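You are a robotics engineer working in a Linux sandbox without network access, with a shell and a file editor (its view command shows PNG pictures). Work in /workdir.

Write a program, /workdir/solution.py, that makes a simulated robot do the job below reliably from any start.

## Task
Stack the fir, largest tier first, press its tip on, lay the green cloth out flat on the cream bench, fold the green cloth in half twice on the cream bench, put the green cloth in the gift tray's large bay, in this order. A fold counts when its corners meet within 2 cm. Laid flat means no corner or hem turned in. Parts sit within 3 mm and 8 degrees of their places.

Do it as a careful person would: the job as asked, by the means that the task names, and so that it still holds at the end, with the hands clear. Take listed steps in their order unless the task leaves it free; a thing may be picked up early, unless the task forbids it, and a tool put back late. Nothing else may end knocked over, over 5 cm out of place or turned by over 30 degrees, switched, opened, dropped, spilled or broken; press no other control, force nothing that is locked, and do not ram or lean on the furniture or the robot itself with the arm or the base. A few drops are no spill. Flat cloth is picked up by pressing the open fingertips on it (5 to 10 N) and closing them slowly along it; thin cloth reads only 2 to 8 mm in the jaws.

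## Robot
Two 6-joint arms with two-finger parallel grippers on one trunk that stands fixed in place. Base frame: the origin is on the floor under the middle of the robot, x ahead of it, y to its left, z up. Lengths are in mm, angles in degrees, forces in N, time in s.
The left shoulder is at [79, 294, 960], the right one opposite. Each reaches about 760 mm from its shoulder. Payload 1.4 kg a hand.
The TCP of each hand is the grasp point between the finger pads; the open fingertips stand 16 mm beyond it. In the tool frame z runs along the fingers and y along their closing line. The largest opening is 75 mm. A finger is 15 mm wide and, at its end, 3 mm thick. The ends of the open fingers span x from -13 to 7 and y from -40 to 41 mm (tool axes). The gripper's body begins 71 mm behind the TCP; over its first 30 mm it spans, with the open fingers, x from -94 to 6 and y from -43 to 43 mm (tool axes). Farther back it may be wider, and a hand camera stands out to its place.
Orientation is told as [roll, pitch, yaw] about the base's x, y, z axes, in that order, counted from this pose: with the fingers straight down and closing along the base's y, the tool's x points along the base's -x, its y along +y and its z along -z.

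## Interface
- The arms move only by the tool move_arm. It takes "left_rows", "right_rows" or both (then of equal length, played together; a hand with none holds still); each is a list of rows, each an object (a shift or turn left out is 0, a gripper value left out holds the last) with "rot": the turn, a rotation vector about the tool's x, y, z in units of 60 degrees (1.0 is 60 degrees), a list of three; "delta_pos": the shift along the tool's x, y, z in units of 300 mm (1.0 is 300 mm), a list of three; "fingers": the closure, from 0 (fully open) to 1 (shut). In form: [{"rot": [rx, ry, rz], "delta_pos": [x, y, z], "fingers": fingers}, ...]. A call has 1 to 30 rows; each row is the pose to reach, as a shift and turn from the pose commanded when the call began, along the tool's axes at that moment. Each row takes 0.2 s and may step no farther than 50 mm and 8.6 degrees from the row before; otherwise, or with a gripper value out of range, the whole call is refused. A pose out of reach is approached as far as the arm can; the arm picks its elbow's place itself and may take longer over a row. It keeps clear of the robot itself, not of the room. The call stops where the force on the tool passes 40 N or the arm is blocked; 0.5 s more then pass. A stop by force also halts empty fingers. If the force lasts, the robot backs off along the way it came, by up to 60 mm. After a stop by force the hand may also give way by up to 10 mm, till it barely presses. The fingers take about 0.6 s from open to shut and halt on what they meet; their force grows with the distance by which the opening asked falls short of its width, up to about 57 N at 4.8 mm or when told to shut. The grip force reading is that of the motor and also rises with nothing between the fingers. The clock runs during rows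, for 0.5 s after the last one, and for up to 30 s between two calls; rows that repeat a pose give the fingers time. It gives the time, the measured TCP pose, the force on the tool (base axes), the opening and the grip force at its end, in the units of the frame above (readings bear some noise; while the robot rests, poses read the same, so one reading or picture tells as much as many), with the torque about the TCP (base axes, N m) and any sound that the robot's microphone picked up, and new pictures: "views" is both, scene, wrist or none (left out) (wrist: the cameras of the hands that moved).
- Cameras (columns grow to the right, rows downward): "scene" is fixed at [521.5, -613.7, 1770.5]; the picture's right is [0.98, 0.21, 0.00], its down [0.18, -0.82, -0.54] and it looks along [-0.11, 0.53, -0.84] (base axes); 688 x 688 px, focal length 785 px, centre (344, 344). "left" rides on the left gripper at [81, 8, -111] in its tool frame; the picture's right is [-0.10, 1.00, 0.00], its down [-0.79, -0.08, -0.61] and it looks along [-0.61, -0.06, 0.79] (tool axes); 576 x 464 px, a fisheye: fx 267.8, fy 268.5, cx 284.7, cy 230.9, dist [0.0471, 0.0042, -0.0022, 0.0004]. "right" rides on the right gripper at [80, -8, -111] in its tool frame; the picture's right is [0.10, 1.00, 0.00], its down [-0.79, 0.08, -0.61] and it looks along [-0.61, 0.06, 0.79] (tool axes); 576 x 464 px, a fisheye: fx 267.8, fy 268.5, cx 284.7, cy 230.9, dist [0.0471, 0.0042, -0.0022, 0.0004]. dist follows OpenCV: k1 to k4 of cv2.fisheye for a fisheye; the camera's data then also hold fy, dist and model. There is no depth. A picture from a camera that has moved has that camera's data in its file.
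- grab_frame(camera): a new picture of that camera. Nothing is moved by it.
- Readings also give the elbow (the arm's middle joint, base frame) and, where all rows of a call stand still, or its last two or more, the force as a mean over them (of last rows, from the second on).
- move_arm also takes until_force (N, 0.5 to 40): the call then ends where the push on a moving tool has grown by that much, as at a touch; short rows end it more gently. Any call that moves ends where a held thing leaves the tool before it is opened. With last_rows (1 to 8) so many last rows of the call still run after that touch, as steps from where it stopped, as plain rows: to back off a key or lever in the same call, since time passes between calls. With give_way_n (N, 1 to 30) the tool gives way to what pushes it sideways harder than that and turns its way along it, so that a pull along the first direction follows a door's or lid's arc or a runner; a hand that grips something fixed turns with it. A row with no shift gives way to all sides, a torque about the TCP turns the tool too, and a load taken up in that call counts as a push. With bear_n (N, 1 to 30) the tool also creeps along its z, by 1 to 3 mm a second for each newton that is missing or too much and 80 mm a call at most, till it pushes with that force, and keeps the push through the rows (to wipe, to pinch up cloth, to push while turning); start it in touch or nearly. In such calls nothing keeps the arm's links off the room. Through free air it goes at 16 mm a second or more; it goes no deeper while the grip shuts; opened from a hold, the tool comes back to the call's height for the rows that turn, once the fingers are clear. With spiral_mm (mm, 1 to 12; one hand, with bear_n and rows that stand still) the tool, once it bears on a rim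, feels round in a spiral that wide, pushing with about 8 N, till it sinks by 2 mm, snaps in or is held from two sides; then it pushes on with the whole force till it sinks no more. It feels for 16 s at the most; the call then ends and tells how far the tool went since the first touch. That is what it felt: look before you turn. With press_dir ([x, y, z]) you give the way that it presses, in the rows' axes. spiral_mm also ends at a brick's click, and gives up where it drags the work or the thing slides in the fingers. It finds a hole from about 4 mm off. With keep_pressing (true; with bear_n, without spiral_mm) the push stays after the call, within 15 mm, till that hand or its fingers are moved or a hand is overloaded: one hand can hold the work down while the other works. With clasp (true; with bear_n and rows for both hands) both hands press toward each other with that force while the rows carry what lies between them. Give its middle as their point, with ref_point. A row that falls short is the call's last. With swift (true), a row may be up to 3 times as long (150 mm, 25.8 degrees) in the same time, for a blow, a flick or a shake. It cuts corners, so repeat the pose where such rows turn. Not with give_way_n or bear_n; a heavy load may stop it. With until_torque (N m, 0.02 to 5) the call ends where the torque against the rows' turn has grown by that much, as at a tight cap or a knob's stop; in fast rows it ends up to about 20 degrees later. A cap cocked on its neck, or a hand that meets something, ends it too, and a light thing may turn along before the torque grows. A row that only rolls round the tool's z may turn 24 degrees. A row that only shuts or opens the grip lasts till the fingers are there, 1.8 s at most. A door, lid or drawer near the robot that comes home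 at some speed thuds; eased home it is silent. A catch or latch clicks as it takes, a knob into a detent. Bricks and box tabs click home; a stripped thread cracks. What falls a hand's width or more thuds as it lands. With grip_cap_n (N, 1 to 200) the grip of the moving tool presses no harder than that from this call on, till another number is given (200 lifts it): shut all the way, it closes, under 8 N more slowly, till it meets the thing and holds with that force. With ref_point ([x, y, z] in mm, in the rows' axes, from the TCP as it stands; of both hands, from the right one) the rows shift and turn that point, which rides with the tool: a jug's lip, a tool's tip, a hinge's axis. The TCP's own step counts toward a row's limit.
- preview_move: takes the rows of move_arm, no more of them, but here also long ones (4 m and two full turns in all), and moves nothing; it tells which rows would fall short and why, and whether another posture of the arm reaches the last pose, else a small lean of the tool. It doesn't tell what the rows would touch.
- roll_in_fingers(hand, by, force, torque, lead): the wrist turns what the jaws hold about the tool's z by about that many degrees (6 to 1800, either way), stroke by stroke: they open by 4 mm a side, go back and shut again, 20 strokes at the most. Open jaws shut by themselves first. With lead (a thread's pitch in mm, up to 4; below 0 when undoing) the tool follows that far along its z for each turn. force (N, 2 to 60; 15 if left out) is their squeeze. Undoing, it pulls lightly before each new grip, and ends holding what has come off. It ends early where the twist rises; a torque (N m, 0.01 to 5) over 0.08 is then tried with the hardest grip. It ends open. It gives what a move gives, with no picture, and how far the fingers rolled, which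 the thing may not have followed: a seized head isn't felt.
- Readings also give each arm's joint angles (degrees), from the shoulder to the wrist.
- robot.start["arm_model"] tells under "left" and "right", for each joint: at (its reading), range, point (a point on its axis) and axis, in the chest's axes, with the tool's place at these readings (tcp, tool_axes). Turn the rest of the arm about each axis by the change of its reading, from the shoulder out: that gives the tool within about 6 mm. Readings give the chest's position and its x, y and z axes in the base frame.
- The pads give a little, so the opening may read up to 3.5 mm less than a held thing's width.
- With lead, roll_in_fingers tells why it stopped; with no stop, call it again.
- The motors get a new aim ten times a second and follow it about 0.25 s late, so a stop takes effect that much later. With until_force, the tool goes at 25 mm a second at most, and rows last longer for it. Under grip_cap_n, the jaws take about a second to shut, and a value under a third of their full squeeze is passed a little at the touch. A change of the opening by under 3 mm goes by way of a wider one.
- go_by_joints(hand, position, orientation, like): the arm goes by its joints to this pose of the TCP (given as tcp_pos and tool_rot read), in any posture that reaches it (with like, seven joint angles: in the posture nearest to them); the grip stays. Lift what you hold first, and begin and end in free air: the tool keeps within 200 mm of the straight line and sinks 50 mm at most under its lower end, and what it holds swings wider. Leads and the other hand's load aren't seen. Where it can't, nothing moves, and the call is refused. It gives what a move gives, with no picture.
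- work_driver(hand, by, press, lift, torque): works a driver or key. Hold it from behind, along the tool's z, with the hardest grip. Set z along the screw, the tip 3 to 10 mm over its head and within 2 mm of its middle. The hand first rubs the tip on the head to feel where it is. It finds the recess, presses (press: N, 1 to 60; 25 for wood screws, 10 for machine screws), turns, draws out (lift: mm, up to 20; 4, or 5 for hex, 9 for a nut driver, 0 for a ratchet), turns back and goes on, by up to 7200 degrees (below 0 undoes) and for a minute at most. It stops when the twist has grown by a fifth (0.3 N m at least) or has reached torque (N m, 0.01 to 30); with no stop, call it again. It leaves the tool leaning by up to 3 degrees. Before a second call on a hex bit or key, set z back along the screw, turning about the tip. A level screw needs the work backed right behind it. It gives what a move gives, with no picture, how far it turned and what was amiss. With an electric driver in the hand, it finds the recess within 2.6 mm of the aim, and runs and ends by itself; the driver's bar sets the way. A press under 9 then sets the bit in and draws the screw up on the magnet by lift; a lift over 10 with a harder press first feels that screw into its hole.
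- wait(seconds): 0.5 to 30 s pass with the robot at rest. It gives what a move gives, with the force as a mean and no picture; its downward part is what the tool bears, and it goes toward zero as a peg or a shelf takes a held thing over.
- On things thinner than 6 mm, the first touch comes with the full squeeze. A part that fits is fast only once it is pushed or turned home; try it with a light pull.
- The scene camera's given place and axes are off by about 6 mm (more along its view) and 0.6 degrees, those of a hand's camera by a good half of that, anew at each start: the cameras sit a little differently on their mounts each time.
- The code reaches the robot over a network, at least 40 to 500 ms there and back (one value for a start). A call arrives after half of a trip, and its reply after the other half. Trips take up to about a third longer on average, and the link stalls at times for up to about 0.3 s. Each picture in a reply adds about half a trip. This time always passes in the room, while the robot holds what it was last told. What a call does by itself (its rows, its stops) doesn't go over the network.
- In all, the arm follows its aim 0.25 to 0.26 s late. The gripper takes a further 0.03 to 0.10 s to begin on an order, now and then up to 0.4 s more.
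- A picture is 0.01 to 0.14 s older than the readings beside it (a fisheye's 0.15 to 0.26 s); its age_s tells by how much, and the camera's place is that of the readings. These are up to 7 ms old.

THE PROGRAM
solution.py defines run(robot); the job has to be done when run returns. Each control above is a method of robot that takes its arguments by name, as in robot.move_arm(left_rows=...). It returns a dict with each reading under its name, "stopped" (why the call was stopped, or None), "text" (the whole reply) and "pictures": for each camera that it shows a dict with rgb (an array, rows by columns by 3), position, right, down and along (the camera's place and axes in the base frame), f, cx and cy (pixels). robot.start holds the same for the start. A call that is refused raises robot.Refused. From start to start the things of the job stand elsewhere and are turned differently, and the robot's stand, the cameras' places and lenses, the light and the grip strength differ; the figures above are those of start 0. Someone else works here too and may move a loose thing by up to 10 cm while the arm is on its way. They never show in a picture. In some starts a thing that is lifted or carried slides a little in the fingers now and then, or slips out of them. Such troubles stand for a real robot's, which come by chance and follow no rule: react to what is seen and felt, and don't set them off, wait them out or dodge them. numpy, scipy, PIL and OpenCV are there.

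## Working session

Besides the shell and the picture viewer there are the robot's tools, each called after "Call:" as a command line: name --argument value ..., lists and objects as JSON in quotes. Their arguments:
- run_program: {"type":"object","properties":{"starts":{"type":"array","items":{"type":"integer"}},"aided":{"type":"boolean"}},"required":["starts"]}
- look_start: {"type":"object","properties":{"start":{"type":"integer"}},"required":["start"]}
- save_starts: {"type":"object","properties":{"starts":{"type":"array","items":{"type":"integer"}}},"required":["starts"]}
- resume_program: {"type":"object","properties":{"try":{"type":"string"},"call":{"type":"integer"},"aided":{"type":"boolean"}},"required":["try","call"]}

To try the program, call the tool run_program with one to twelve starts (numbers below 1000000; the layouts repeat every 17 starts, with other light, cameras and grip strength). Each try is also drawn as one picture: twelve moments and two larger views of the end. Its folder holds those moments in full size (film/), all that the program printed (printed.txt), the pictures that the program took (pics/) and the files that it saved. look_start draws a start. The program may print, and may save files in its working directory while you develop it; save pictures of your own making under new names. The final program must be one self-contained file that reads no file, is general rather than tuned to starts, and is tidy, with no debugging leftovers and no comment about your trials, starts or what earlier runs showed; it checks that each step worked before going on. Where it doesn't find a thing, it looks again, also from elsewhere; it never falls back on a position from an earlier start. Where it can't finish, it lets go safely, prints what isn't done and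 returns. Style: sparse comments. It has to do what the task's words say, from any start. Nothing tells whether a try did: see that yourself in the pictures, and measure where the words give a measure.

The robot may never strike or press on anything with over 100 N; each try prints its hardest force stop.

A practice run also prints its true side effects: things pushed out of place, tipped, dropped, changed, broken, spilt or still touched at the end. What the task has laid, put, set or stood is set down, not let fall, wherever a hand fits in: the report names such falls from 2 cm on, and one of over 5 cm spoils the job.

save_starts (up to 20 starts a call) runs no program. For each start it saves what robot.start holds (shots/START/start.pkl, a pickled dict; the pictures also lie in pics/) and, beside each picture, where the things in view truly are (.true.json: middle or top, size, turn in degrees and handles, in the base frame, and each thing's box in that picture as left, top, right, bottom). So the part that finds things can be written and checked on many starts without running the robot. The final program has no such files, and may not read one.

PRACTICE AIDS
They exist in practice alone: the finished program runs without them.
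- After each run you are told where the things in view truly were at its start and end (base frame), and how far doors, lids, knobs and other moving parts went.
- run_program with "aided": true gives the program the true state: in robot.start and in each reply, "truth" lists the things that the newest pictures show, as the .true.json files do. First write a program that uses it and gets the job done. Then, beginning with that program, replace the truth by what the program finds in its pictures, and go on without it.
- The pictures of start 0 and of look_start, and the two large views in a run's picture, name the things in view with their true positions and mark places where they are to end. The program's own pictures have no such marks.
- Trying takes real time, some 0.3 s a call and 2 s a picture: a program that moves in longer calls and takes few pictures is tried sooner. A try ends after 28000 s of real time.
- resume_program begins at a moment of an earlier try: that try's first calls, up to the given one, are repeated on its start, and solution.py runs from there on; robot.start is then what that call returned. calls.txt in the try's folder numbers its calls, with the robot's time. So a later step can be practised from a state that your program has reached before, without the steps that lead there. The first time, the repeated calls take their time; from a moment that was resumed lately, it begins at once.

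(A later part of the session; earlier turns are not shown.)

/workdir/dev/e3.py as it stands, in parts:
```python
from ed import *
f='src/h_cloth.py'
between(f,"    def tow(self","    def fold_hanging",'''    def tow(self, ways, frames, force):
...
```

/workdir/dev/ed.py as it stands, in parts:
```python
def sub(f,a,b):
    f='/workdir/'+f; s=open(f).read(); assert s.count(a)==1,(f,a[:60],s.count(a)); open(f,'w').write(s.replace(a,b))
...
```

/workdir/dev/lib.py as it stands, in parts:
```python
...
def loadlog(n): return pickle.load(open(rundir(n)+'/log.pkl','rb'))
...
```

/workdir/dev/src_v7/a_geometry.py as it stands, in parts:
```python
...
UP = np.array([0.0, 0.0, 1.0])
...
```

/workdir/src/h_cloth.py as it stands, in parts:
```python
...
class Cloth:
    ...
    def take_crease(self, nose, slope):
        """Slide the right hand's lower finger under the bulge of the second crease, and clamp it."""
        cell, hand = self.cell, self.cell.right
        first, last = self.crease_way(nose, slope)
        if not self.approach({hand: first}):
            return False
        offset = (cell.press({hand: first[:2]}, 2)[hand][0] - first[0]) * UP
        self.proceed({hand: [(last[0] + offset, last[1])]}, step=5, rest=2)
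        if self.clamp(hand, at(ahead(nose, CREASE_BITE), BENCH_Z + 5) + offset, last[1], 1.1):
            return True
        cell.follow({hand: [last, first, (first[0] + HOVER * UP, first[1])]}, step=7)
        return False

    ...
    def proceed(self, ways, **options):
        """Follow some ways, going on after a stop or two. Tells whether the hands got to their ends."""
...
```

```bash
cd /workdir/dev; python3 - <<'EOF'
from ed import *
sub('src/h_cloth.py',"self.proceed({hand: [(last[0] + offset, last[1])]}, step=5, rest=2)","self.proceed({hand: [(p + offset + 1.5 * UP, R) for p, R, _ in (first, first, last)]}, step=5, rest=2)")
EOF
for r in 030_start22 030_start23 030_start24 023_start10; do echo $r; grep -B4 -A5 -m1 'left the tool' ../runs/$r/say.txt | cut -c1-260; done; python3 - <<'EOF'
from lib import *
log=loadlog('30:24'); 
for k in range(len(log)):
    if 'left the tool' in str(log[k][2]['stopped']): print(k,len(log)); print([(j,list(log[j][2]['pictures'])) for j in range(k,len(log))])
EOF
```

```text
030_start22
  . 12 r t 25.6 n 3 [273.3 -165.9 749.7] e [0.5 -2.2 1.7] F [1.6 1.4 -0.1] w 74.9 
  . 13 r t 26.9 n 3 [273.4 -166. 749.5] e [0.6 -2.2 2.4] F [-0.6 -0.8 1.6] w 74.9 
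  . 14 r t 28.6 n 3 [273.5 -166. 749.4] e [0.7 -2.2 2.2] F [-0.1 0. 1.6] w 56.6 
  . 15 r t 30.0 n 3 [273.4 -166.3 789.1] e [0.3 -0.4 -0.5] F [-0.5 0.1 -1.5] w 56.6 
  . 16 r t 32.6 n 10 [301.8 -309.5 888.8] e [0. 0. 0.] F [0.3 -0.8 -0.7] w 0.0 stopped in row 9 (right hand): the held thing left the tool; the commanded pose is now the measured one 
   RESTATE
  . 17 r t 33.6 n 0 [301.7 -309.6 888.7] e [-0.1 -0.1 -0.1] F [0.5 -0.6 -0.6] w 0.0 
  . 18 r t 39.8 n 25 [116.8 -508.4 985.4] e [1.1 -0.8 0.5] F [0. 0.6 0.2] w 0.0 
   spots [([304.8, -232.6], 29.0), ([363.4, -204.7], 19.2), ([293.2, -99.8], 12.5), ([509.6, -166.6], 15.8), ([371.4, -122.2], 22.5), ([582.8, -194.6], 25.8)]
survey [265.3 -341.6] {'largest tier': array([304.8, -232.6]), 'large tier': array([582.8, -194.6]), 'middle tier': array([371.4, -122.2]), 'small tier': array([363.4, -204.7]), 'smallest tier': array([509.6, -166.6]), 'tip': array([293.2, -99.8])}
030_start23
  . 66 r t 115.0 n 4 [387.9 -233.8 751.7] e [0. -0.3 -0. ] F [-1.5 -0.6 0.9] w 58.0 
  . 67 r t 116.4 n 4 [389.5 -232.3 744.2] e [0.7 -1. 1.9] F [2.9 1.2 3.1] w 57.9 
  . 68 r t 117.9 n 3 [388.9 -232.8 744.1] e [0.2 -1.4 1.8] F [-0.8 -0.5 2.8] w 36.9 
  . 69 r t 119.3 n 4 [387.9 -233.6 788.6] e [0. -0.1 -1.1] F [1.1 0. 0. ] w 36.9 
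  . 70 r t 121.7 n 9 [301.3 -315.6 890.1] e [0. 0. 0.] F [1.8 -0.1 0.3] w 0.0 stopped in row 9 (right hand): the held thing left the tool; the commanded pose is now the measured one 
   RESTATE
  . 71 r t 122.6 n 0 [301.3 -315.5 890.1] e [-0. 0.1 0. ] F [-0.1 -0.4 -0.4] w 0.0 
  . 72 r t 125.3 n 10 [360.5 -163.6 1149.7] e [1.4 -3. -0.3] F [0.3 -0.6 -1.3] w 0.0 
   spots [([361.9, -198.8], 19.1), ([476.7, -222.6], 15.8), ([534.0, -115.6], 12.3)]
survey [264.1 -343.8] {'small tier': array([361.9, -198.8]), 'smallest tier': array([476.7, -222.6]), 'tip': array([534. , -115.6])}
030_start24
  . 61 r t 105.7 n 3 [383.2 9.5 742.4] e [0.2 -0.4 1.7] F [-0.1 0.1 0.7] w 71.8 
  . 62 r t 106.9 n 3 [383.2 9.4 741.8] e [0.2 -0.5 1.9] F [-0.5 -0.4 1.6] w 71.8 
  . 63 r t 108.5 n 3 [383.3 8.9 741.8] e [0.2 -1. 1.8] F [-0.5 -0.5 1.8] w 48.8 
  . 64 r t 109.9 n 4 [384.1 8.3 788.7] e [0.1 0.3 -0.9] F [0. 0.4 -1.1] w 48.8 
  . 65 r t 112.8 n 10 [366.2 -137.1 891.9] e [0. 0. 0.] F [1.6 1.2 -0.1] w 0.0 stopped in row 10 (right hand): the held thing left the tool; the commanded pose is now the measured one 
   RESTATE
  . 66 r t 113.7 n 0 [366.2 -137.1 891.9] e [-0. -0. -0.] F [-0.5 0.3 -0.4] w 0.0 
  . 67 r t 117.4 n 15 [273.9 -300.7 984.1] e [-1.1 -0.7 -0.9] F [0.8 0.6 0.3] w 0.0 
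   spots [([512.3, -48.7], 16.0), ([445.6, 64.5], 19.2), ([324.8, 62.1], 12.7)]
  . 69 r t 120.9 n 12 [397.6 -18.8 942.2] e [-2.3 -1.4 2.1] F [-0.4 0.3 0.5] w 74.9 
023_start10
  . 64 r t 162.2 n 4 [524.3 -27.5 742.5] e [0.5 -0. 0.8] F [0.1 0.7 -0. ] w 71.6 
  . 65 r t 163.8 n 3 [524.5 -28.7 741.8] e [0.7 -1.3 1.8] F [1. 2.1 2.6] w 71.6 
  . 66 r t 166.1 n 3 [525. -28.1 741.6] e [1.2 -0.7 1.6] F [0. 0. 0.4] w 49.5 
  . 67 r t 167.9 n 4 [526.6 -28.9 786.8] e [-0.1 -0.7 -2.9] F [1.3 0.2 -0.8] w 49.5 
  . 68 r t 170.8 n 11 [356.2 -99.4 863.7] e [0. 0. 0.] F [-2.1 -0.8 0.5] w 0.0 stopped in row 9 (right hand): the held thing left the tool; the commanded pose is now the measured one 
  . 69 l t 173.1 n 5 [200. 466.7 980.8] e [1.8 1.9 -4.3] F [-0.7 -0.8 -1.2] w 71.6 
   RESTATE
  . 70 r t 174.4 n 0 [356.2 -98.9 863.7] e [0. 0.5 -0. ] F [0.3 -0.3 -0.2] w 0.0 
  . 71 r t 178.2 n 14 [362.1 -301.3 984.8] e [2.1 -1.3 -0.2] F [1.3 -1.2 -1.6] w 0.0 
   spots [([393.5, 65.6], 18.7), ([279.1, 52.8], 11.7), ([204.9, 35.8], 21.9), ([378.9, -49.9], 15.1), ([418.1, -67.8], 25.2)]
65 77
[(65, ['right']), (66, []), (67, []), (68, ['scene']), (69, ['right']), (70, ['right']), (71, ['right']), (72, []), (73, ['left']), (74, ['left']), (75, ['left']), (76, [])]
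```

```bash
cd /workdir; ls; ls src dev; wc -l src/*.py
```

```text
__pycache__
dev
pics
runs
shots
solution.py
src
start0
dev:
a.jpg
an1.py
an10.py
an11.py
an12.py
an13.py
an2.py
an3.py
an4.py
an5.py
an6.py
an7.py
an8.py
an9.py
base0.py
blob.py
build.sh
common.py
devtail.py
e.py
e1.py
e2.py
e3.py
ed.py
film.py
fits3.pkl
last.sh
lib.py
m0.jpg
m1.jpg
m2.jpg
o1.txt
o2.txt
pnp.py
rep.py
sheet.py
src_v1
src_v2
src_v3
src_v4
src_v5
src_v6
src_v7
state.py
t.py
t10.py
t11.py
t12.py
t13.py
t14.py
t2.py
t3.py
t4.py
t5.py
t6.py
t7.py
t8.py
t9.py
t_room.py
th_003_start0_left.pkl
th_003_start0_right.pkl
views3.pkl
x1.py
x10.py
x11.py
x12.py
x13.py
x2.py
x3.py
x4.py
x5.py
x6.py
x7.py
x8.py
x9.py
xl2.py
xlib.py
xv.py

src:
a_geometry.py
b_vision.py
c_arm.py
d_cell.py
e_fir.py
f_shape.py
g_strokes.py
h_cloth.py
z_main.py
  115 src/a_geometry.py
  197 src/b_vision.py
  232 src/c_arm.py
  282 src/d_cell.py
  384 src/e_fir.py
  125 src/f_shape.py
  174 src/g_strokes.py
  409 src/h_cloth.py
   28 src/z_main.py
 1946 total
```

```bash
cd /workdir; cat src/a_geometry.py src/b_vision.py src/c_arm.py
```

```text
"""Stack the fir, then flatten and fold the cloth and pack it into the gift tray.

Lengths are in mm and angles in degrees. A hand's pose is the point between
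its fingertips and its rotation matrix.
"""
import copy
import itertools

import cv2
import numpy as np
from scipy.ndimage import gaussian_filter1d, map_coordinates
from scipy.optimize import linear_sum_assignment
from scipy.spatial.distance import cdist
from scipy.spatial.transform import Rotation

BENCH_Z = 740.0
BENCH_SIZE = np.array([580.0, 900.0])
TRAY_SIZE = np.array([336.0, 236.0])
TRAY_RIM_Z = BENCH_Z + 30
TRAY_FLOOR_Z = BENCH_Z + 5
BAY_CENTRE = np.array([50.0, 0.0])
BAY_SIZE = 224.0

UP = np.array([0.0, 0.0, 1.0])
DOWN = np.diag([-1.0, 1.0, -1.0])


class Failed(Exception):
    """A step that could not be done."""


# ---------------------------------------------------------------- geometry

def norm(v):
    return np.linalg.norm(v, axis=-1)


def unit(v):
    v = np.asarray(v, float)
    return v / np.maximum(norm(v), 1e-9)[..., None]


def dot(a, b):
    return (a * b).sum(-1)


def perp(v):
    return np.stack([-v[..., 1], v[..., 0]], -1)


def bearing(v):
    v = np.asarray(v)
    return np.degrees(np.arctan2(v[..., 1], v[..., 0]))


def heading(angle):
    return np.stack([np.cos(np.radians(angle)), np.sin(np.radians(angle))], -1)


def wrap(angle, period=360):
    return (angle + period / 2) % period - period / 2


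def at(xy, z):
    xy = np.asarray(xy, float)[..., :2]
    return np.concatenate([xy, np.broadcast_to(z, xy.shape[:-1])[..., None]], -1)


def turn(vector):
    return cv2.Rodrigues(np.radians(np.asarray(vector, float)))[0]


def turn_of(R):
    return Rotation.from_matrix(R).as_rotvec(degrees=True)


def attitude(yaw, lean):
    """Jaws level; with a positive lean the fingers point along the yaw."""
    return turn([0, 0, yaw]) @ turn([0, -lean, 0]) @ DOWN


def place(frame, points):
    """Points given in a planar frame (x, y, yaw), in the room."""
    points, u = np.asarray(points, float), heading(frame[2])
    return np.asarray(frame[:2]) + points[..., :1] * u + points[..., 1:2] * perp(u)


def local(frame, points):
    d, u = np.asarray(points, float)[..., :2] - frame[:2], heading(frame[2])
    return np.stack([d @ u, d @ perp(u)], -1)


def ahead(frame, distance):
    return np.array([*place(frame, [distance, 0]), frame[2]])


def box(size):
    return np.array([[-1, -1], [1, -1], [1, 1], [-1, 1]]) * np.asarray(size) / 2


def along(a, b, step, margin=0.0):
    a, b = np.asarray(a, float), np.asarray(b, float)
    length = norm(b - a)
    return a + np.linspace(margin, length - margin, max(2, int(length / step)))[:, None] * unit(b - a)


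def sides(polygon, step, margin):
    """Points on a counter-clockwise polygon, with their inward normals."""
    points, inward = [], []
    for a, b in zip(polygon, np.roll(polygon, -1, 0)):
        points.append(along(a, b, step, margin))
        inward.append(np.tile(perp(unit(b - a)), (len(points[-1]), 1)))
    return np.vstack(points), np.vstack(inward)


# ------------------------------------------------------------------ vision

class View:
    """A picture with its camera."""

    def __init__(self, picture):
        self.rgb = np.asarray(picture['rgb'], np.float32)
        self.t = np.array(picture['position'], float)
        self.R = np.array([picture[k] for k in ('right', 'down', 'along')], float).T
        self.f = np.array([picture['f'], picture.get('fy', picture['f'])])
        self.c = np.array([picture['cx'], picture['cy']])
        self.lens = picture.get('dist') if picture.get('model') == 'fisheye' else None
        soft = cv2.GaussianBlur(self.rgb, (0, 0), 0.7)
        self.red, self.grey = 2 * soft[..., 0] - soft[..., 1], soft.mean(2)
        tint = (soft[..., 1] + 1) / (soft[..., 0] + 1)
        pale = (self.grey >= np.percentile(self.grey, 70)) & (np.abs(tint - 0.98) < 0.09)
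        balanced = soft[..., 0] * (np.median(tint[pale]) if pale.any() else 1)
        self.green = (soft[..., 1] - balanced) / (soft[..., 1] + balanced + 20)
        self.blind = np.ones(self.grey.shape, bool)
        self.blind[2:-2, 2:-2] = False
        if self.lens is not None:
            v, u = np.indices(self.grey.shape)
            self.blind |= np.hypot(u - self.c[0], v - self.c[1]) > 1.07 * self.f[0]

    def posed(self, t, R):
        view = copy.copy(self)
        view.t, view.R = t, R
        return view

    def moved(self, twist, pivot):
        R = turn(twist[3:6])
        return self.posed(pivot + twist[:3] + R @ (self.t - pivot), R @ self.R)

    def bend(self, angle):
        return angle * (1 + sum(k * angle ** (2 * i + 2) for i, k in enumerate(self.lens)))

    def project(self, points):
        q = (np.asarray(points, float) - self.t) @ self.R
        if self.lens is None:
            return self.c + self.f * q[..., :2] / np.maximum(q[..., 2:], 1)
        angle = np.minimum(np.arctan2(norm(q[..., :2]), q[..., 2]), 1.6)
        return self.c + self.f * unit(q[..., :2]) * self.bend(angle)[..., None]

    def rays(self, pixels):
        q = (np.asarray(pixels, float) - self.c) / self.f
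        if self.lens is not None:
            angles = np.linspace(0, 1.5, 300)
            q = unit(q) * np.tan(np.interp(norm(q), self.bend(angles), angles))[..., None]
        return unit(at(q, 1.0)) @ self.R.T

    def cast(self, pixels, z):
        rays = self.rays(pixels)
        return (self.t + rays * ((z - self.t[2]) / np.minimum(rays[..., 2:], -1e-3)))[..., :2]

    def sample(self, image, points):
        return pick(image, self.project(points))

    def normals(self, points, inward):
        """Picture normals of level edges, toward the side that inward names."""
        pixels = self.project(points)
        n = perp(unit(self.project(points + at(perp(inward), 0.0)) - pixels))
        return n * np.sign(((self.project(points + at(inward, 0.0)) - pixels) * n).sum(1))[:, None]


def pick(image, pixels):
    where = [pixels[..., 1], pixels[..., 0]]
    if image.dtype == bool:
        return map_coordinates(image.view(np.uint8), where, order=0, mode='nearest') > 0
    return map_coordinates(image, where, order=1, mode='nearest')


def grid(low, high, step):
    return np.stack(np.meshgrid(*(np.arange(a, b, step) for a, b in zip(low, high)), indexing='ij'), -1)


def scan_edges(image, blind, pixels, normals, reach, contrast):
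    """Rising edges along each normal: their offsets and their weights from 0 to 1."""
    s = np.arange(-np.ceil(reach) - 2, np.ceil(reach) + 2.1, 0.5)
    line = pixels[:, None] + s[:, None] * normals[:, None]
    profile = sum(pick(image, line + k * perp(normals)[:, None]) for k in (-1, 0, 1)) / 3
    hidden = pick(blind, line)
    rise = profile[:, 4:] - profile[:, :-4]
    a, b, c = rise[:, :-2], rise[:, 1:-1], rise[:, 2:]
    peak = (b >= a) & (b > c) & (b > contrast / 3) & ~hidden[:, :-6] & ~hidden[:, 6:]
    offsets = s[3:-3] + 0.25 * np.clip((a - c) / np.minimum(a - 2 * b + c, -1e-9), -1, 1)
    return offsets, peak * np.minimum(b / contrast, 1)


def fit_edges(image, blind, draw, cov, contrast, noise=1.0):
    """Fit a model's outline to a picture, starting from zero parameters with covariance cov.

    draw(x) gives the outline's pixels and its normals toward the brighter side.
    Returns x, the information that the picture gave, and which points were matched.
    """
    def linearise(x):
        pixels, normals = draw(x)
        steps = [((draw(x + e)[0] - pixels) * normals).sum(1) for e in np.eye(len(x)) * 0.05]
        return pixels, normals, np.array(steps).T / 0.05

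    rng = np.random.default_rng(0)
    prior = np.linalg.inv(cov)
    x, spread = np.zeros(len(cov)), 1.5 * cov
    for _ in range(12):
        pixels, normals, J = linearise(x)
        shown = ~pick(blind, pixels)
        if shown.sum() < 4:
            return x, np.zeros_like(cov), np.zeros(len(pixels), bool)
        width = np.median(np.sqrt(((J @ spread) * J).sum(1))[shown])
        if width < 0.8:
            break
        offsets, weights = scan_edges(image, blind, pixels, normals, min(4 * width + 3, 80), contrast)
        blur = max(2.0, 0.8 * width)
        score = cv2.GaussianBlur(weights, (2 * int(3 * blur) + 1, 1), blur) * blur * 2.5
        score = np.pad(np.minimum(score, 1), ((0, 0), (1, 1)))
        tries = rng.multivariate_normal(np.zeros(len(x)), spread, 1500)
        index = np.clip(np.rint(2 * tries @ J.T).astype(int) + score.shape[1] // 2, 0, score.shape[1] - 1)
        merit = score[np.arange(len(J)), index].sum(1) - 0.15 * (((x + tries) @ prior) * (x + tries)).sum(1)
        best = tries[np.argsort(merit)[-60:]]
        x, spread = x + best.mean(0), 0.9 * np.atleast_2d(np.cov(best.T)) + 0.12 * spread
    for reach in (3.0, 2.0, 1.5, 1.2):
        pixels, normals, J = linearise(x)
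        offsets, weights = scan_edges(image, blind, pixels, normals, 1.5 * reach, contrast)
        weights = weights * np.exp(-(offsets / reach) ** 2)
        rows, nearest = np.arange(len(J)), weights.argmax(1)
        offset, weight = offsets[rows, nearest], weights[rows, nearest]
        info = J.T @ (J * weight[:, None]) / noise ** 2
        x = x + np.linalg.solve(info + prior, J.T @ (weight * offset) / noise ** 2 - prior @ x)
    return x, info, weight > 0.2


def tray_walls(step):
    """Points on the middle of the tray's walls and divider, with their normals."""
    points, normals = sides(box(TRAY_SIZE - 6), step, 10)
    x = BAY_CENTRE[0] - BAY_SIZE / 2 - 3
    divider = along([x, -BAY_SIZE / 2], [x, BAY_SIZE / 2], step, 8)
    return np.vstack([points, divider]), np.vstack([normals, np.tile([1.0, 0.0], (len(divider), 1))])


def room_edges(bench, tray, eye):
    """The bench's edges and those of the tray's rim that face the eye (given in the tray's frame)."""
    points, inward = sides(box(BENCH_SIZE), 16, 10)
    walls, normals = tray_walls(10)
    normals = normals * np.where(((walls - eye) * normals).sum(1) > 0, 1, -1)[:, None]
    return (np.vstack([at(place(bench, points), BENCH_Z), at(place(tray, walls - 3 * normals), TRAY_RIM_Z)]),
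            np.vstack([place([0, 0, bench[2]], inward), place([0, 0, tray[2]], normals)]))


def search_outline(view, points, bright, z, yaws):
    """The planar frame at which an outline, brighter toward its normals, fits best."""
    step, low = 2.0, np.array([0.0, -800.0])
    room = at(grid(low, [1100, 800], step), z)
    plan = cv2.GaussianBlur(np.log(view.sample(view.grey, room) + 15), (0, 0), 0.8)
    slope = np.stack(np.gradient(plan), -1) * ~view.sample(view.blind, room)[..., None]
    slope = (slope / (norm(slope)[..., None] + 0.04)).astype(np.float32)
    found = []
    for yaw in yaws:
        cells = np.rint(place([0, 0, yaw], points) / step).astype(int)
        corner = cells.min(0)
        pattern = np.zeros((*(cells.max(0) - corner + 1), 2), np.float32)
        pattern[tuple((cells - corner).T)] = place([0, 0, yaw], bright)
        _, score, _, spot = cv2.minMaxLoc(cv2.matchTemplate(slope, pattern, cv2.TM_CCORR))
        found.append((score, *(low + (np.array(spot[::-1]) - corner) * step), yaw))
    return np.array(max(found)[1:])


def search_tray(view):
    walls, normals = tray_walls(3)
    return search_outline(view, np.vstack([walls - 3 * normals, walls + 3 * normals]),
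                          np.vstack([normals, -normals]), TRAY_RIM_Z, np.arange(-30, 30.1, 1.5))


def find_room(view):
    """The scene camera's corrected pose and the frames of the bench and the tray, or None."""
    points, inward = sides(box(BENCH_SIZE), 4, 10)
    bench = search_outline(view, np.vstack([points + k * inward for k in range(-8, 9, 2)]),
                           np.tile(inward, (9, 1)), BENCH_Z, np.arange(-10, 10.1, 1.0))
    tray = search_tray(view)
    eye = local(tray, view.t)

    def draw(x):
        trial = view.moved(x, view.t)
        edge, bright = room_edges(bench + x[6:9], tray + x[9:], eye)
        return trial.project(edge), trial.normals(edge, bright)

    cov = np.diag(np.square([7, 7, 7, 0.5, 0.5, 0.5, 12, 12, 0.6, 12, 12, 0.8]))
    cov[:3, :3] += 15 ** 2 * np.outer(view.R[:, 2], view.R[:, 2])
    # The searches have already put both middles on the right pixels.
    def middles(x):
        return view.moved(x, view.t).project([at(bench + x[6:9], BENCH_Z), at(tray + x[9:], TRAY_RIM_Z)]).ravel()
    J = np.array([middles(e) - middles(0 * e) for e in np.eye(12)]).T / np.array([[5], [5], [1.5], [1.5]])
    cov = np.linalg.inv(np.linalg.inv(cov) + J.T @ J)
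    x, _, matched = fit_edges(view.grey, view.blind, draw, cov, 25)
    if matched[-len(tray_walls(10)[0]):].mean() < 0.4 or matched.mean() < 0.4:
        return None
    return view.moved(x, view.t), bench + x[6:9], tray + x[9:]


# -------------------------------------------------------------------- arms

SHOULDER = {'left': np.array([60.0, 300.0, 960.0]), 'right': np.array([60.0, -300.0, 960.0])}
UPPER_ARM, FOREARM, ELBOW_KINK, WRIST_LINK = 264.0, 252.2, 13.76, 74.0
JOINT_RANGE = np.array([[-140, 140], [-60, 112], [27, 165], [-85, 85], [8, 172], [-114, 114]], float)
TCP = np.array([0.0, 0.0, -16.0])
WRIST = np.array([-44.0, 0.0, -182.4])
STIFFNESS = np.array([400.0, 400.0, 400.0, 20.0, 15.0, 10.0]) * 1000  # N mm a radian
FRICTION = 0.4
PLATFORM = (np.array([-20.0, 0.0, 0.0]), np.array([360.0, 860.0]), 793.0, 853.0)


def solve_arm(side, p, R):
    """Joint angles for poses; out of reach shows as an elbow below its range."""
    x, y, z = np.moveaxis(R, -1, 0)
    w = p + R @ WRIST - SHOULDER[side]
    out = at(unit(w[..., :2]), 0.0)
    pitch = np.degrees(np.arctan2(dot(z, out), z[..., 2])) % 360
    link = heading(pitch)
    span = np.stack([w[..., 2], norm(w[..., :2]) - 20], -1) - WRIST_LINK * link
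    c = (dot(span, span) - UPPER_ARM ** 2 - FOREARM ** 2) / (2 * UPPER_ARM * FOREARM)
    bend = np.degrees(np.arccos(np.clip(c, -1, 1)))
    lift = bearing(span) - bearing([UPPER_ARM, 0] + FOREARM * heading(bend))
    axis = link[..., 1:] * UP - link[..., :1] * out
    return np.stack([bearing(w), lift, bend + ELBOW_KINK - 100 * np.maximum(c - 1, 0), pitch - lift - bend - ELBOW_KINK,
                     np.degrees(np.arccos(dot(z[..., :2], perp(out)))),
                     np.degrees(np.arctan2(dot(y, axis), -dot(x, axis)))], -1)


def pose_arm(side, q):
    """A point on each joint's axis, the axes, and the hand's pose."""
    plane = turn([0, 0, q[0]])
    shoulder = SHOULDER[side] + 20 * plane[:, 0]
    elbow = shoulder + plane @ turn([0, q[1], 0]) @ UP * UPPER_ARM
    wrist = elbow + plane @ turn([0, q[1] + q[2] - ELBOW_KINK, 0]) @ UP * FOREARM
    link = plane @ turn([0, q[1] + q[2] + q[3] - 180, 0])
    centre = wrist - WRIST_LINK * link[:, 2]
    R = link @ turn([90 - q[4], 0, 0]) @ turn([0, 0, -q[5]]) @ DOWN
    points = np.array([SHOULDER[side], shoulder, elbow, wrist, centre, centre])
    axes = np.array([UP, plane[:, 1], plane[:, 1], plane[:, 1], link[:, 0], R[:, 2]])
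    return points, axes, (centre - R @ WRIST, R)


def slack(side, p, R):
    """How far the joints are from their ends. The elbow counts half, as it turns fast near full stretch."""
    q = solve_arm(side, p, R)
    return (np.minimum(q - JOINT_RANGE[:, 0], JOINT_RANGE[:, 1] - q) * [1, 1, 0.5, 1, 1, 1]).min(-1)


def lowest_corner(R):
    """From a hand's point to the corner on which its leaning fingertips touch down."""
    return R[:, 0] * (-13 if R[2, 0] > 0 else 6)


def hand_balls(p, R, gap):
    """The gripper and its camera as spheres (x, y, z, radius)."""
    finger = np.array([[3, 2, -2, 2], [-3, 2, -2, 2], [3, 3, -15, 3], [-13, 3, -16, 3], [3, 5, -30, 5],
                       [-25, 4, -33, 4], [0, 9, -52, 9], [-40, 4, -46, 4], [-60, 4, -55, 4],
                       [-76, 4, -60, 4], [-90, 4, -64, 4], [-3, 14, -80, 14], [-30, 14, -80, 14]], float)
    finger[:, 1] += gap / 2
    body = [[x, y, -102, 20] for x in (-12, -44, -76) for y in (-25, 25)]
    body += [[-44, 0, -135, 38], [-44, 0, -182, 36], [25, 0, -140, 10], [55, 0, -135, 12], [93, 0, -142, 24]]
    balls = np.vstack([finger, finger * [1, -1, 1, 1], body])
    return np.column_stack([p + balls[:, :3] @ R.T, balls[:, 3]])


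def link_balls(side, p, R):
    """The arm as spheres: first its mount and upper arm (eight), then forearm and wrist."""
    (mount, shoulder, elbow, wrist, centre, _), axes, _ = pose_arm(side, solve_arm(side, p, R))
    kink = np.cross(unit(wrist - elbow), axes[2]) * 45
    points = [mount - 70 * UP, *np.linspace(shoulder, elbow, 7), *np.linspace(elbow + kink, wrist, 7),
              centre + 55 * axes[4]]
    return np.column_stack([points, np.full(len(points), 44.0)])


def arm_balls(side, p, R, gap):
    return np.vstack([hand_balls(p, R, gap), link_balls(side, p, R)])


def ball_gap(a, b):
    return (cdist(a[:, :3], b[:, :3]) - a[:, None, 3] - b[:, 3]).min()


def block_gap(balls, block):
    frame, size, low, high = block
    d = np.column_stack([np.abs(local(frame, balls)) - size / 2,
                         np.abs(balls[:, 2] - (low + high) / 2) - (high - low) / 2])
    return (norm(np.maximum(d, 0)) + np.minimum(d.max(1), 0) - balls[:, 3]).min()


def tray_gap(balls, tray):
    spots = local(tray, balls)
    outside = np.abs(spots) - TRAY_SIZE / 2
    level = np.maximum(norm(np.maximum(outside, 0)) + np.minimum(outside.max(1), 0), BAY_SIZE / 2 - np.abs(spots - BAY_CENTRE).max(1))
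    d = np.column_stack([level, balls[:, 2] - TRAY_RIM_Z])
    return (norm(np.maximum(d, 0)) + np.minimum(d.max(1), 0) - balls[:, 3]).min()


def pillar_gap(balls, centre, radius, top):
    d = np.column_stack([norm(balls[:, :2] - centre) - radius, balls[:, 2] - top])
    return (norm(np.maximum(d, 0)) + np.minimum(d.max(1), 0) - balls[:, 3]).min()


def screened(eye, points, balls):
    """Which points the spheres hide from the eye."""
    d, rays = balls[:, :3] - eye, unit(points - eye)
    depth = rays @ d.T
    return ((depth > 0) & ((d * d).sum(1) - depth ** 2 < (balls[:, 3] + 12) ** 2)).any(-1)


class Hand:
    """One arm: its readings, its last aim, and what the pictures told of its true pose."""

    # Spread of six joint zeros, two tilts and three shifts of the mount.
    FIXED = np.square([1.5, 1.5, 1.5, 2.5, 2.5, 4.5, 1.0, 1.3, 10, 10, 6])
    POSTURAL = np.square([0.3, 0.4, 0.4, 0.7, 0.7, 0.5, 0, 0, 1.5, 1.5, 1.5])
    PLAY = np.square([0.04, 0.04, 0.04, 0.15, 0.15, 0.15, 0, 0, 0.2, 0.2, 0.2])
    POSTURE_SCALE = np.array([25, 25, 30, 35, 25, 60])

    def __init__(self, side, reply):
        self.side = side
        self.read(reply)
        self.aim = self.reading
        self.gap = self.width
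        self.fixes, self.fix_weights, self.bias = [], None, np.zeros(6)
        self.tip_pixels = [], []
        self.adrift = True
        self.load = 0.0

    def read(self, reply):
        R = Rotation.from_euler('xyz', reply[self.side + '_tool_rot'], degrees=True).as_matrix() @ DOWN
        self.reading = np.array(reply[self.side + '_tcp_pos']) - R @ TCP, R
        self.width = reply[self.side + '_grip_width']
        self.force = np.array(reply.get(self.side + '_mean force', reply[self.side + '_wrist_force']))

    def posture(self, p, R):
        """The joint angles, and how each source of error moves the hand."""
        q = solve_arm(self.side, p, R)
        points, axes, _ = pose_arm(self.side, q)
        points, axes = np.vstack([points, points[0], points[0]]), np.vstack([axes, np.eye(3)[:2]])
        return q, np.vstack([np.hstack([np.radians(np.cross(axes, p - points)), axes]), np.eye(6)[:3]]).T

    def kernel(self, a, b):
        near = np.exp(-0.5 * norm((a[0] - b[0]) / self.POSTURE_SCALE) ** 2)
        return (a[1] * (self.FIXED + near * self.POSTURAL)) @ b[1].T

    def error(self, p, R):
        """Mean and covariance of the twist from a read pose to the true one (a Gaussian process)."""
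        here = self.posture(p, R)
        cov = self.kernel(here, here) + (here[1] * self.PLAY) @ here[1].T
        if not self.fixes:
            return np.zeros(6), cov
        cross = np.hstack([self.kernel(here, fix) for fix in self.fixes])
        gain = cross @ self.fix_weights
        return gain @ np.concatenate([fix[2] for fix in self.fixes]), cov - gain @ cross.T

    def learn(self, twist, cov, afresh):
        q, J = self.posture(*self.reading)
        if afresh:
            self.fixes = [fix for fix in self.fixes if norm((fix[0] - q) / self.POSTURE_SCALE) > 1.5]
        self.fixes = self.fixes[-59:] + [(q, J, twist, cov + (J * self.PLAY) @ J.T)]
        K = np.block([[self.kernel(a, b) + (a[3] if a is b else 0) for b in self.fixes] for a in self.fixes])
        self.fix_weights = np.linalg.inv(K)
        self.bias = self.error(*self.reading)[0]

    def truly(self, p, R):
        twist = self.error(p, R)[0]
        return p + twist[:3], turn(twist[3:]) @ R

    def as_read(self, p, R):
        read = p, R
        for _ in range(3):
            twist = self.error(*read)[0]
            read = p - twist[:3], turn(-twist[3:]) @ R
        return read

    def roughly(self, p, R):
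        """As read, by the latest error alone."""
        return p - self.bias[:3], turn(-self.bias[3:]) @ R

    def pushing(self, p, R, force, sliding=0.0):
        """The pose to aim at so that the soft joints press down with a force at this one, sliding in a direction."""
        J = self.posture(*self.as_read(p, R))[1][:, :6]
        twist = J @ np.degrees(np.degrees(force * (FRICTION * sliding - UP) @ J[:3]) / STIFFNESS)
        return p + twist[:3], turn(twist[3:]) @ R

    def reaches(self, p, R):
        return slack(self.side, *self.as_read(p, R)) > 0

    @property
    def pose(self):
        return self.truly(*self.reading)

    @property
    def balls(self):
        return arm_balls(self.side, *self.pose, self.width)

    def eye(self, picture):
        """The hand's picture, its camera placed as the fingertips in it show."""
        view, (p, R) = View(picture), self.reading
        weight, pull = 1e-3 * np.eye(3), np.zeros(3)
        for tip, pixels in zip(np.array([[5.2, -39.8, 0], [5.2, 39.8, 0]]) @ R.T + p, self.tip_pixels):
            pixel = find_fingertip(view, view.project(tip)) if self.width > 74 else None
            if pixel is not None:
                pixels.append(pixel)
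            if pixels:
                ray = view.rays(np.median(pixels, 0))
                across = np.eye(3) - np.outer(ray, ray)
                weight, pull = weight + across, pull + across @ (tip - view.t)
        view.t = view.t + np.linalg.solve(weight, pull)
        half = self.width / 2
        shape = np.array([[10, half + 7, 3], [14, half + 24, -62], [14, 52, -90], [5, 45, -130], [0, 35, -190]])
        mask = np.zeros(view.blind.shape, np.uint8)
        cv2.fillPoly(mask, [np.int32(view.project(np.vstack([shape, shape[::-1] * [1, -1, 1]]) @ R.T + p))], 1)
        view.gripper = mask > 0
        return view


def find_fingertip(view, pixel):
    """The apex of the dark finger near a pixel, if it stands against a plain bright ground."""
    u, v = np.int32(pixel) - 16
    patch = cv2.resize(view.rgb[v:v + 32, u:u + 32].max(2), None, fx=4, fy=4)
    ground = np.percentile(patch[:16], 5)
    _, labels = cv2.connectedComponents(np.uint8(patch < (ground + patch.min()) / 2))
    if ground < 70 or not labels[-1].any():
        return None
    rows, columns = np.nonzero(labels == np.bincount(labels[-1][labels[-1] > 0]).argmax())
    if np.ptp(columns[rows <= rows.min() + 16]) > 44:
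        return None
    return np.array([columns[rows <= rows.min() + 4].mean(), rows.min()]) / 4 - 0.375 + [u, v]
```

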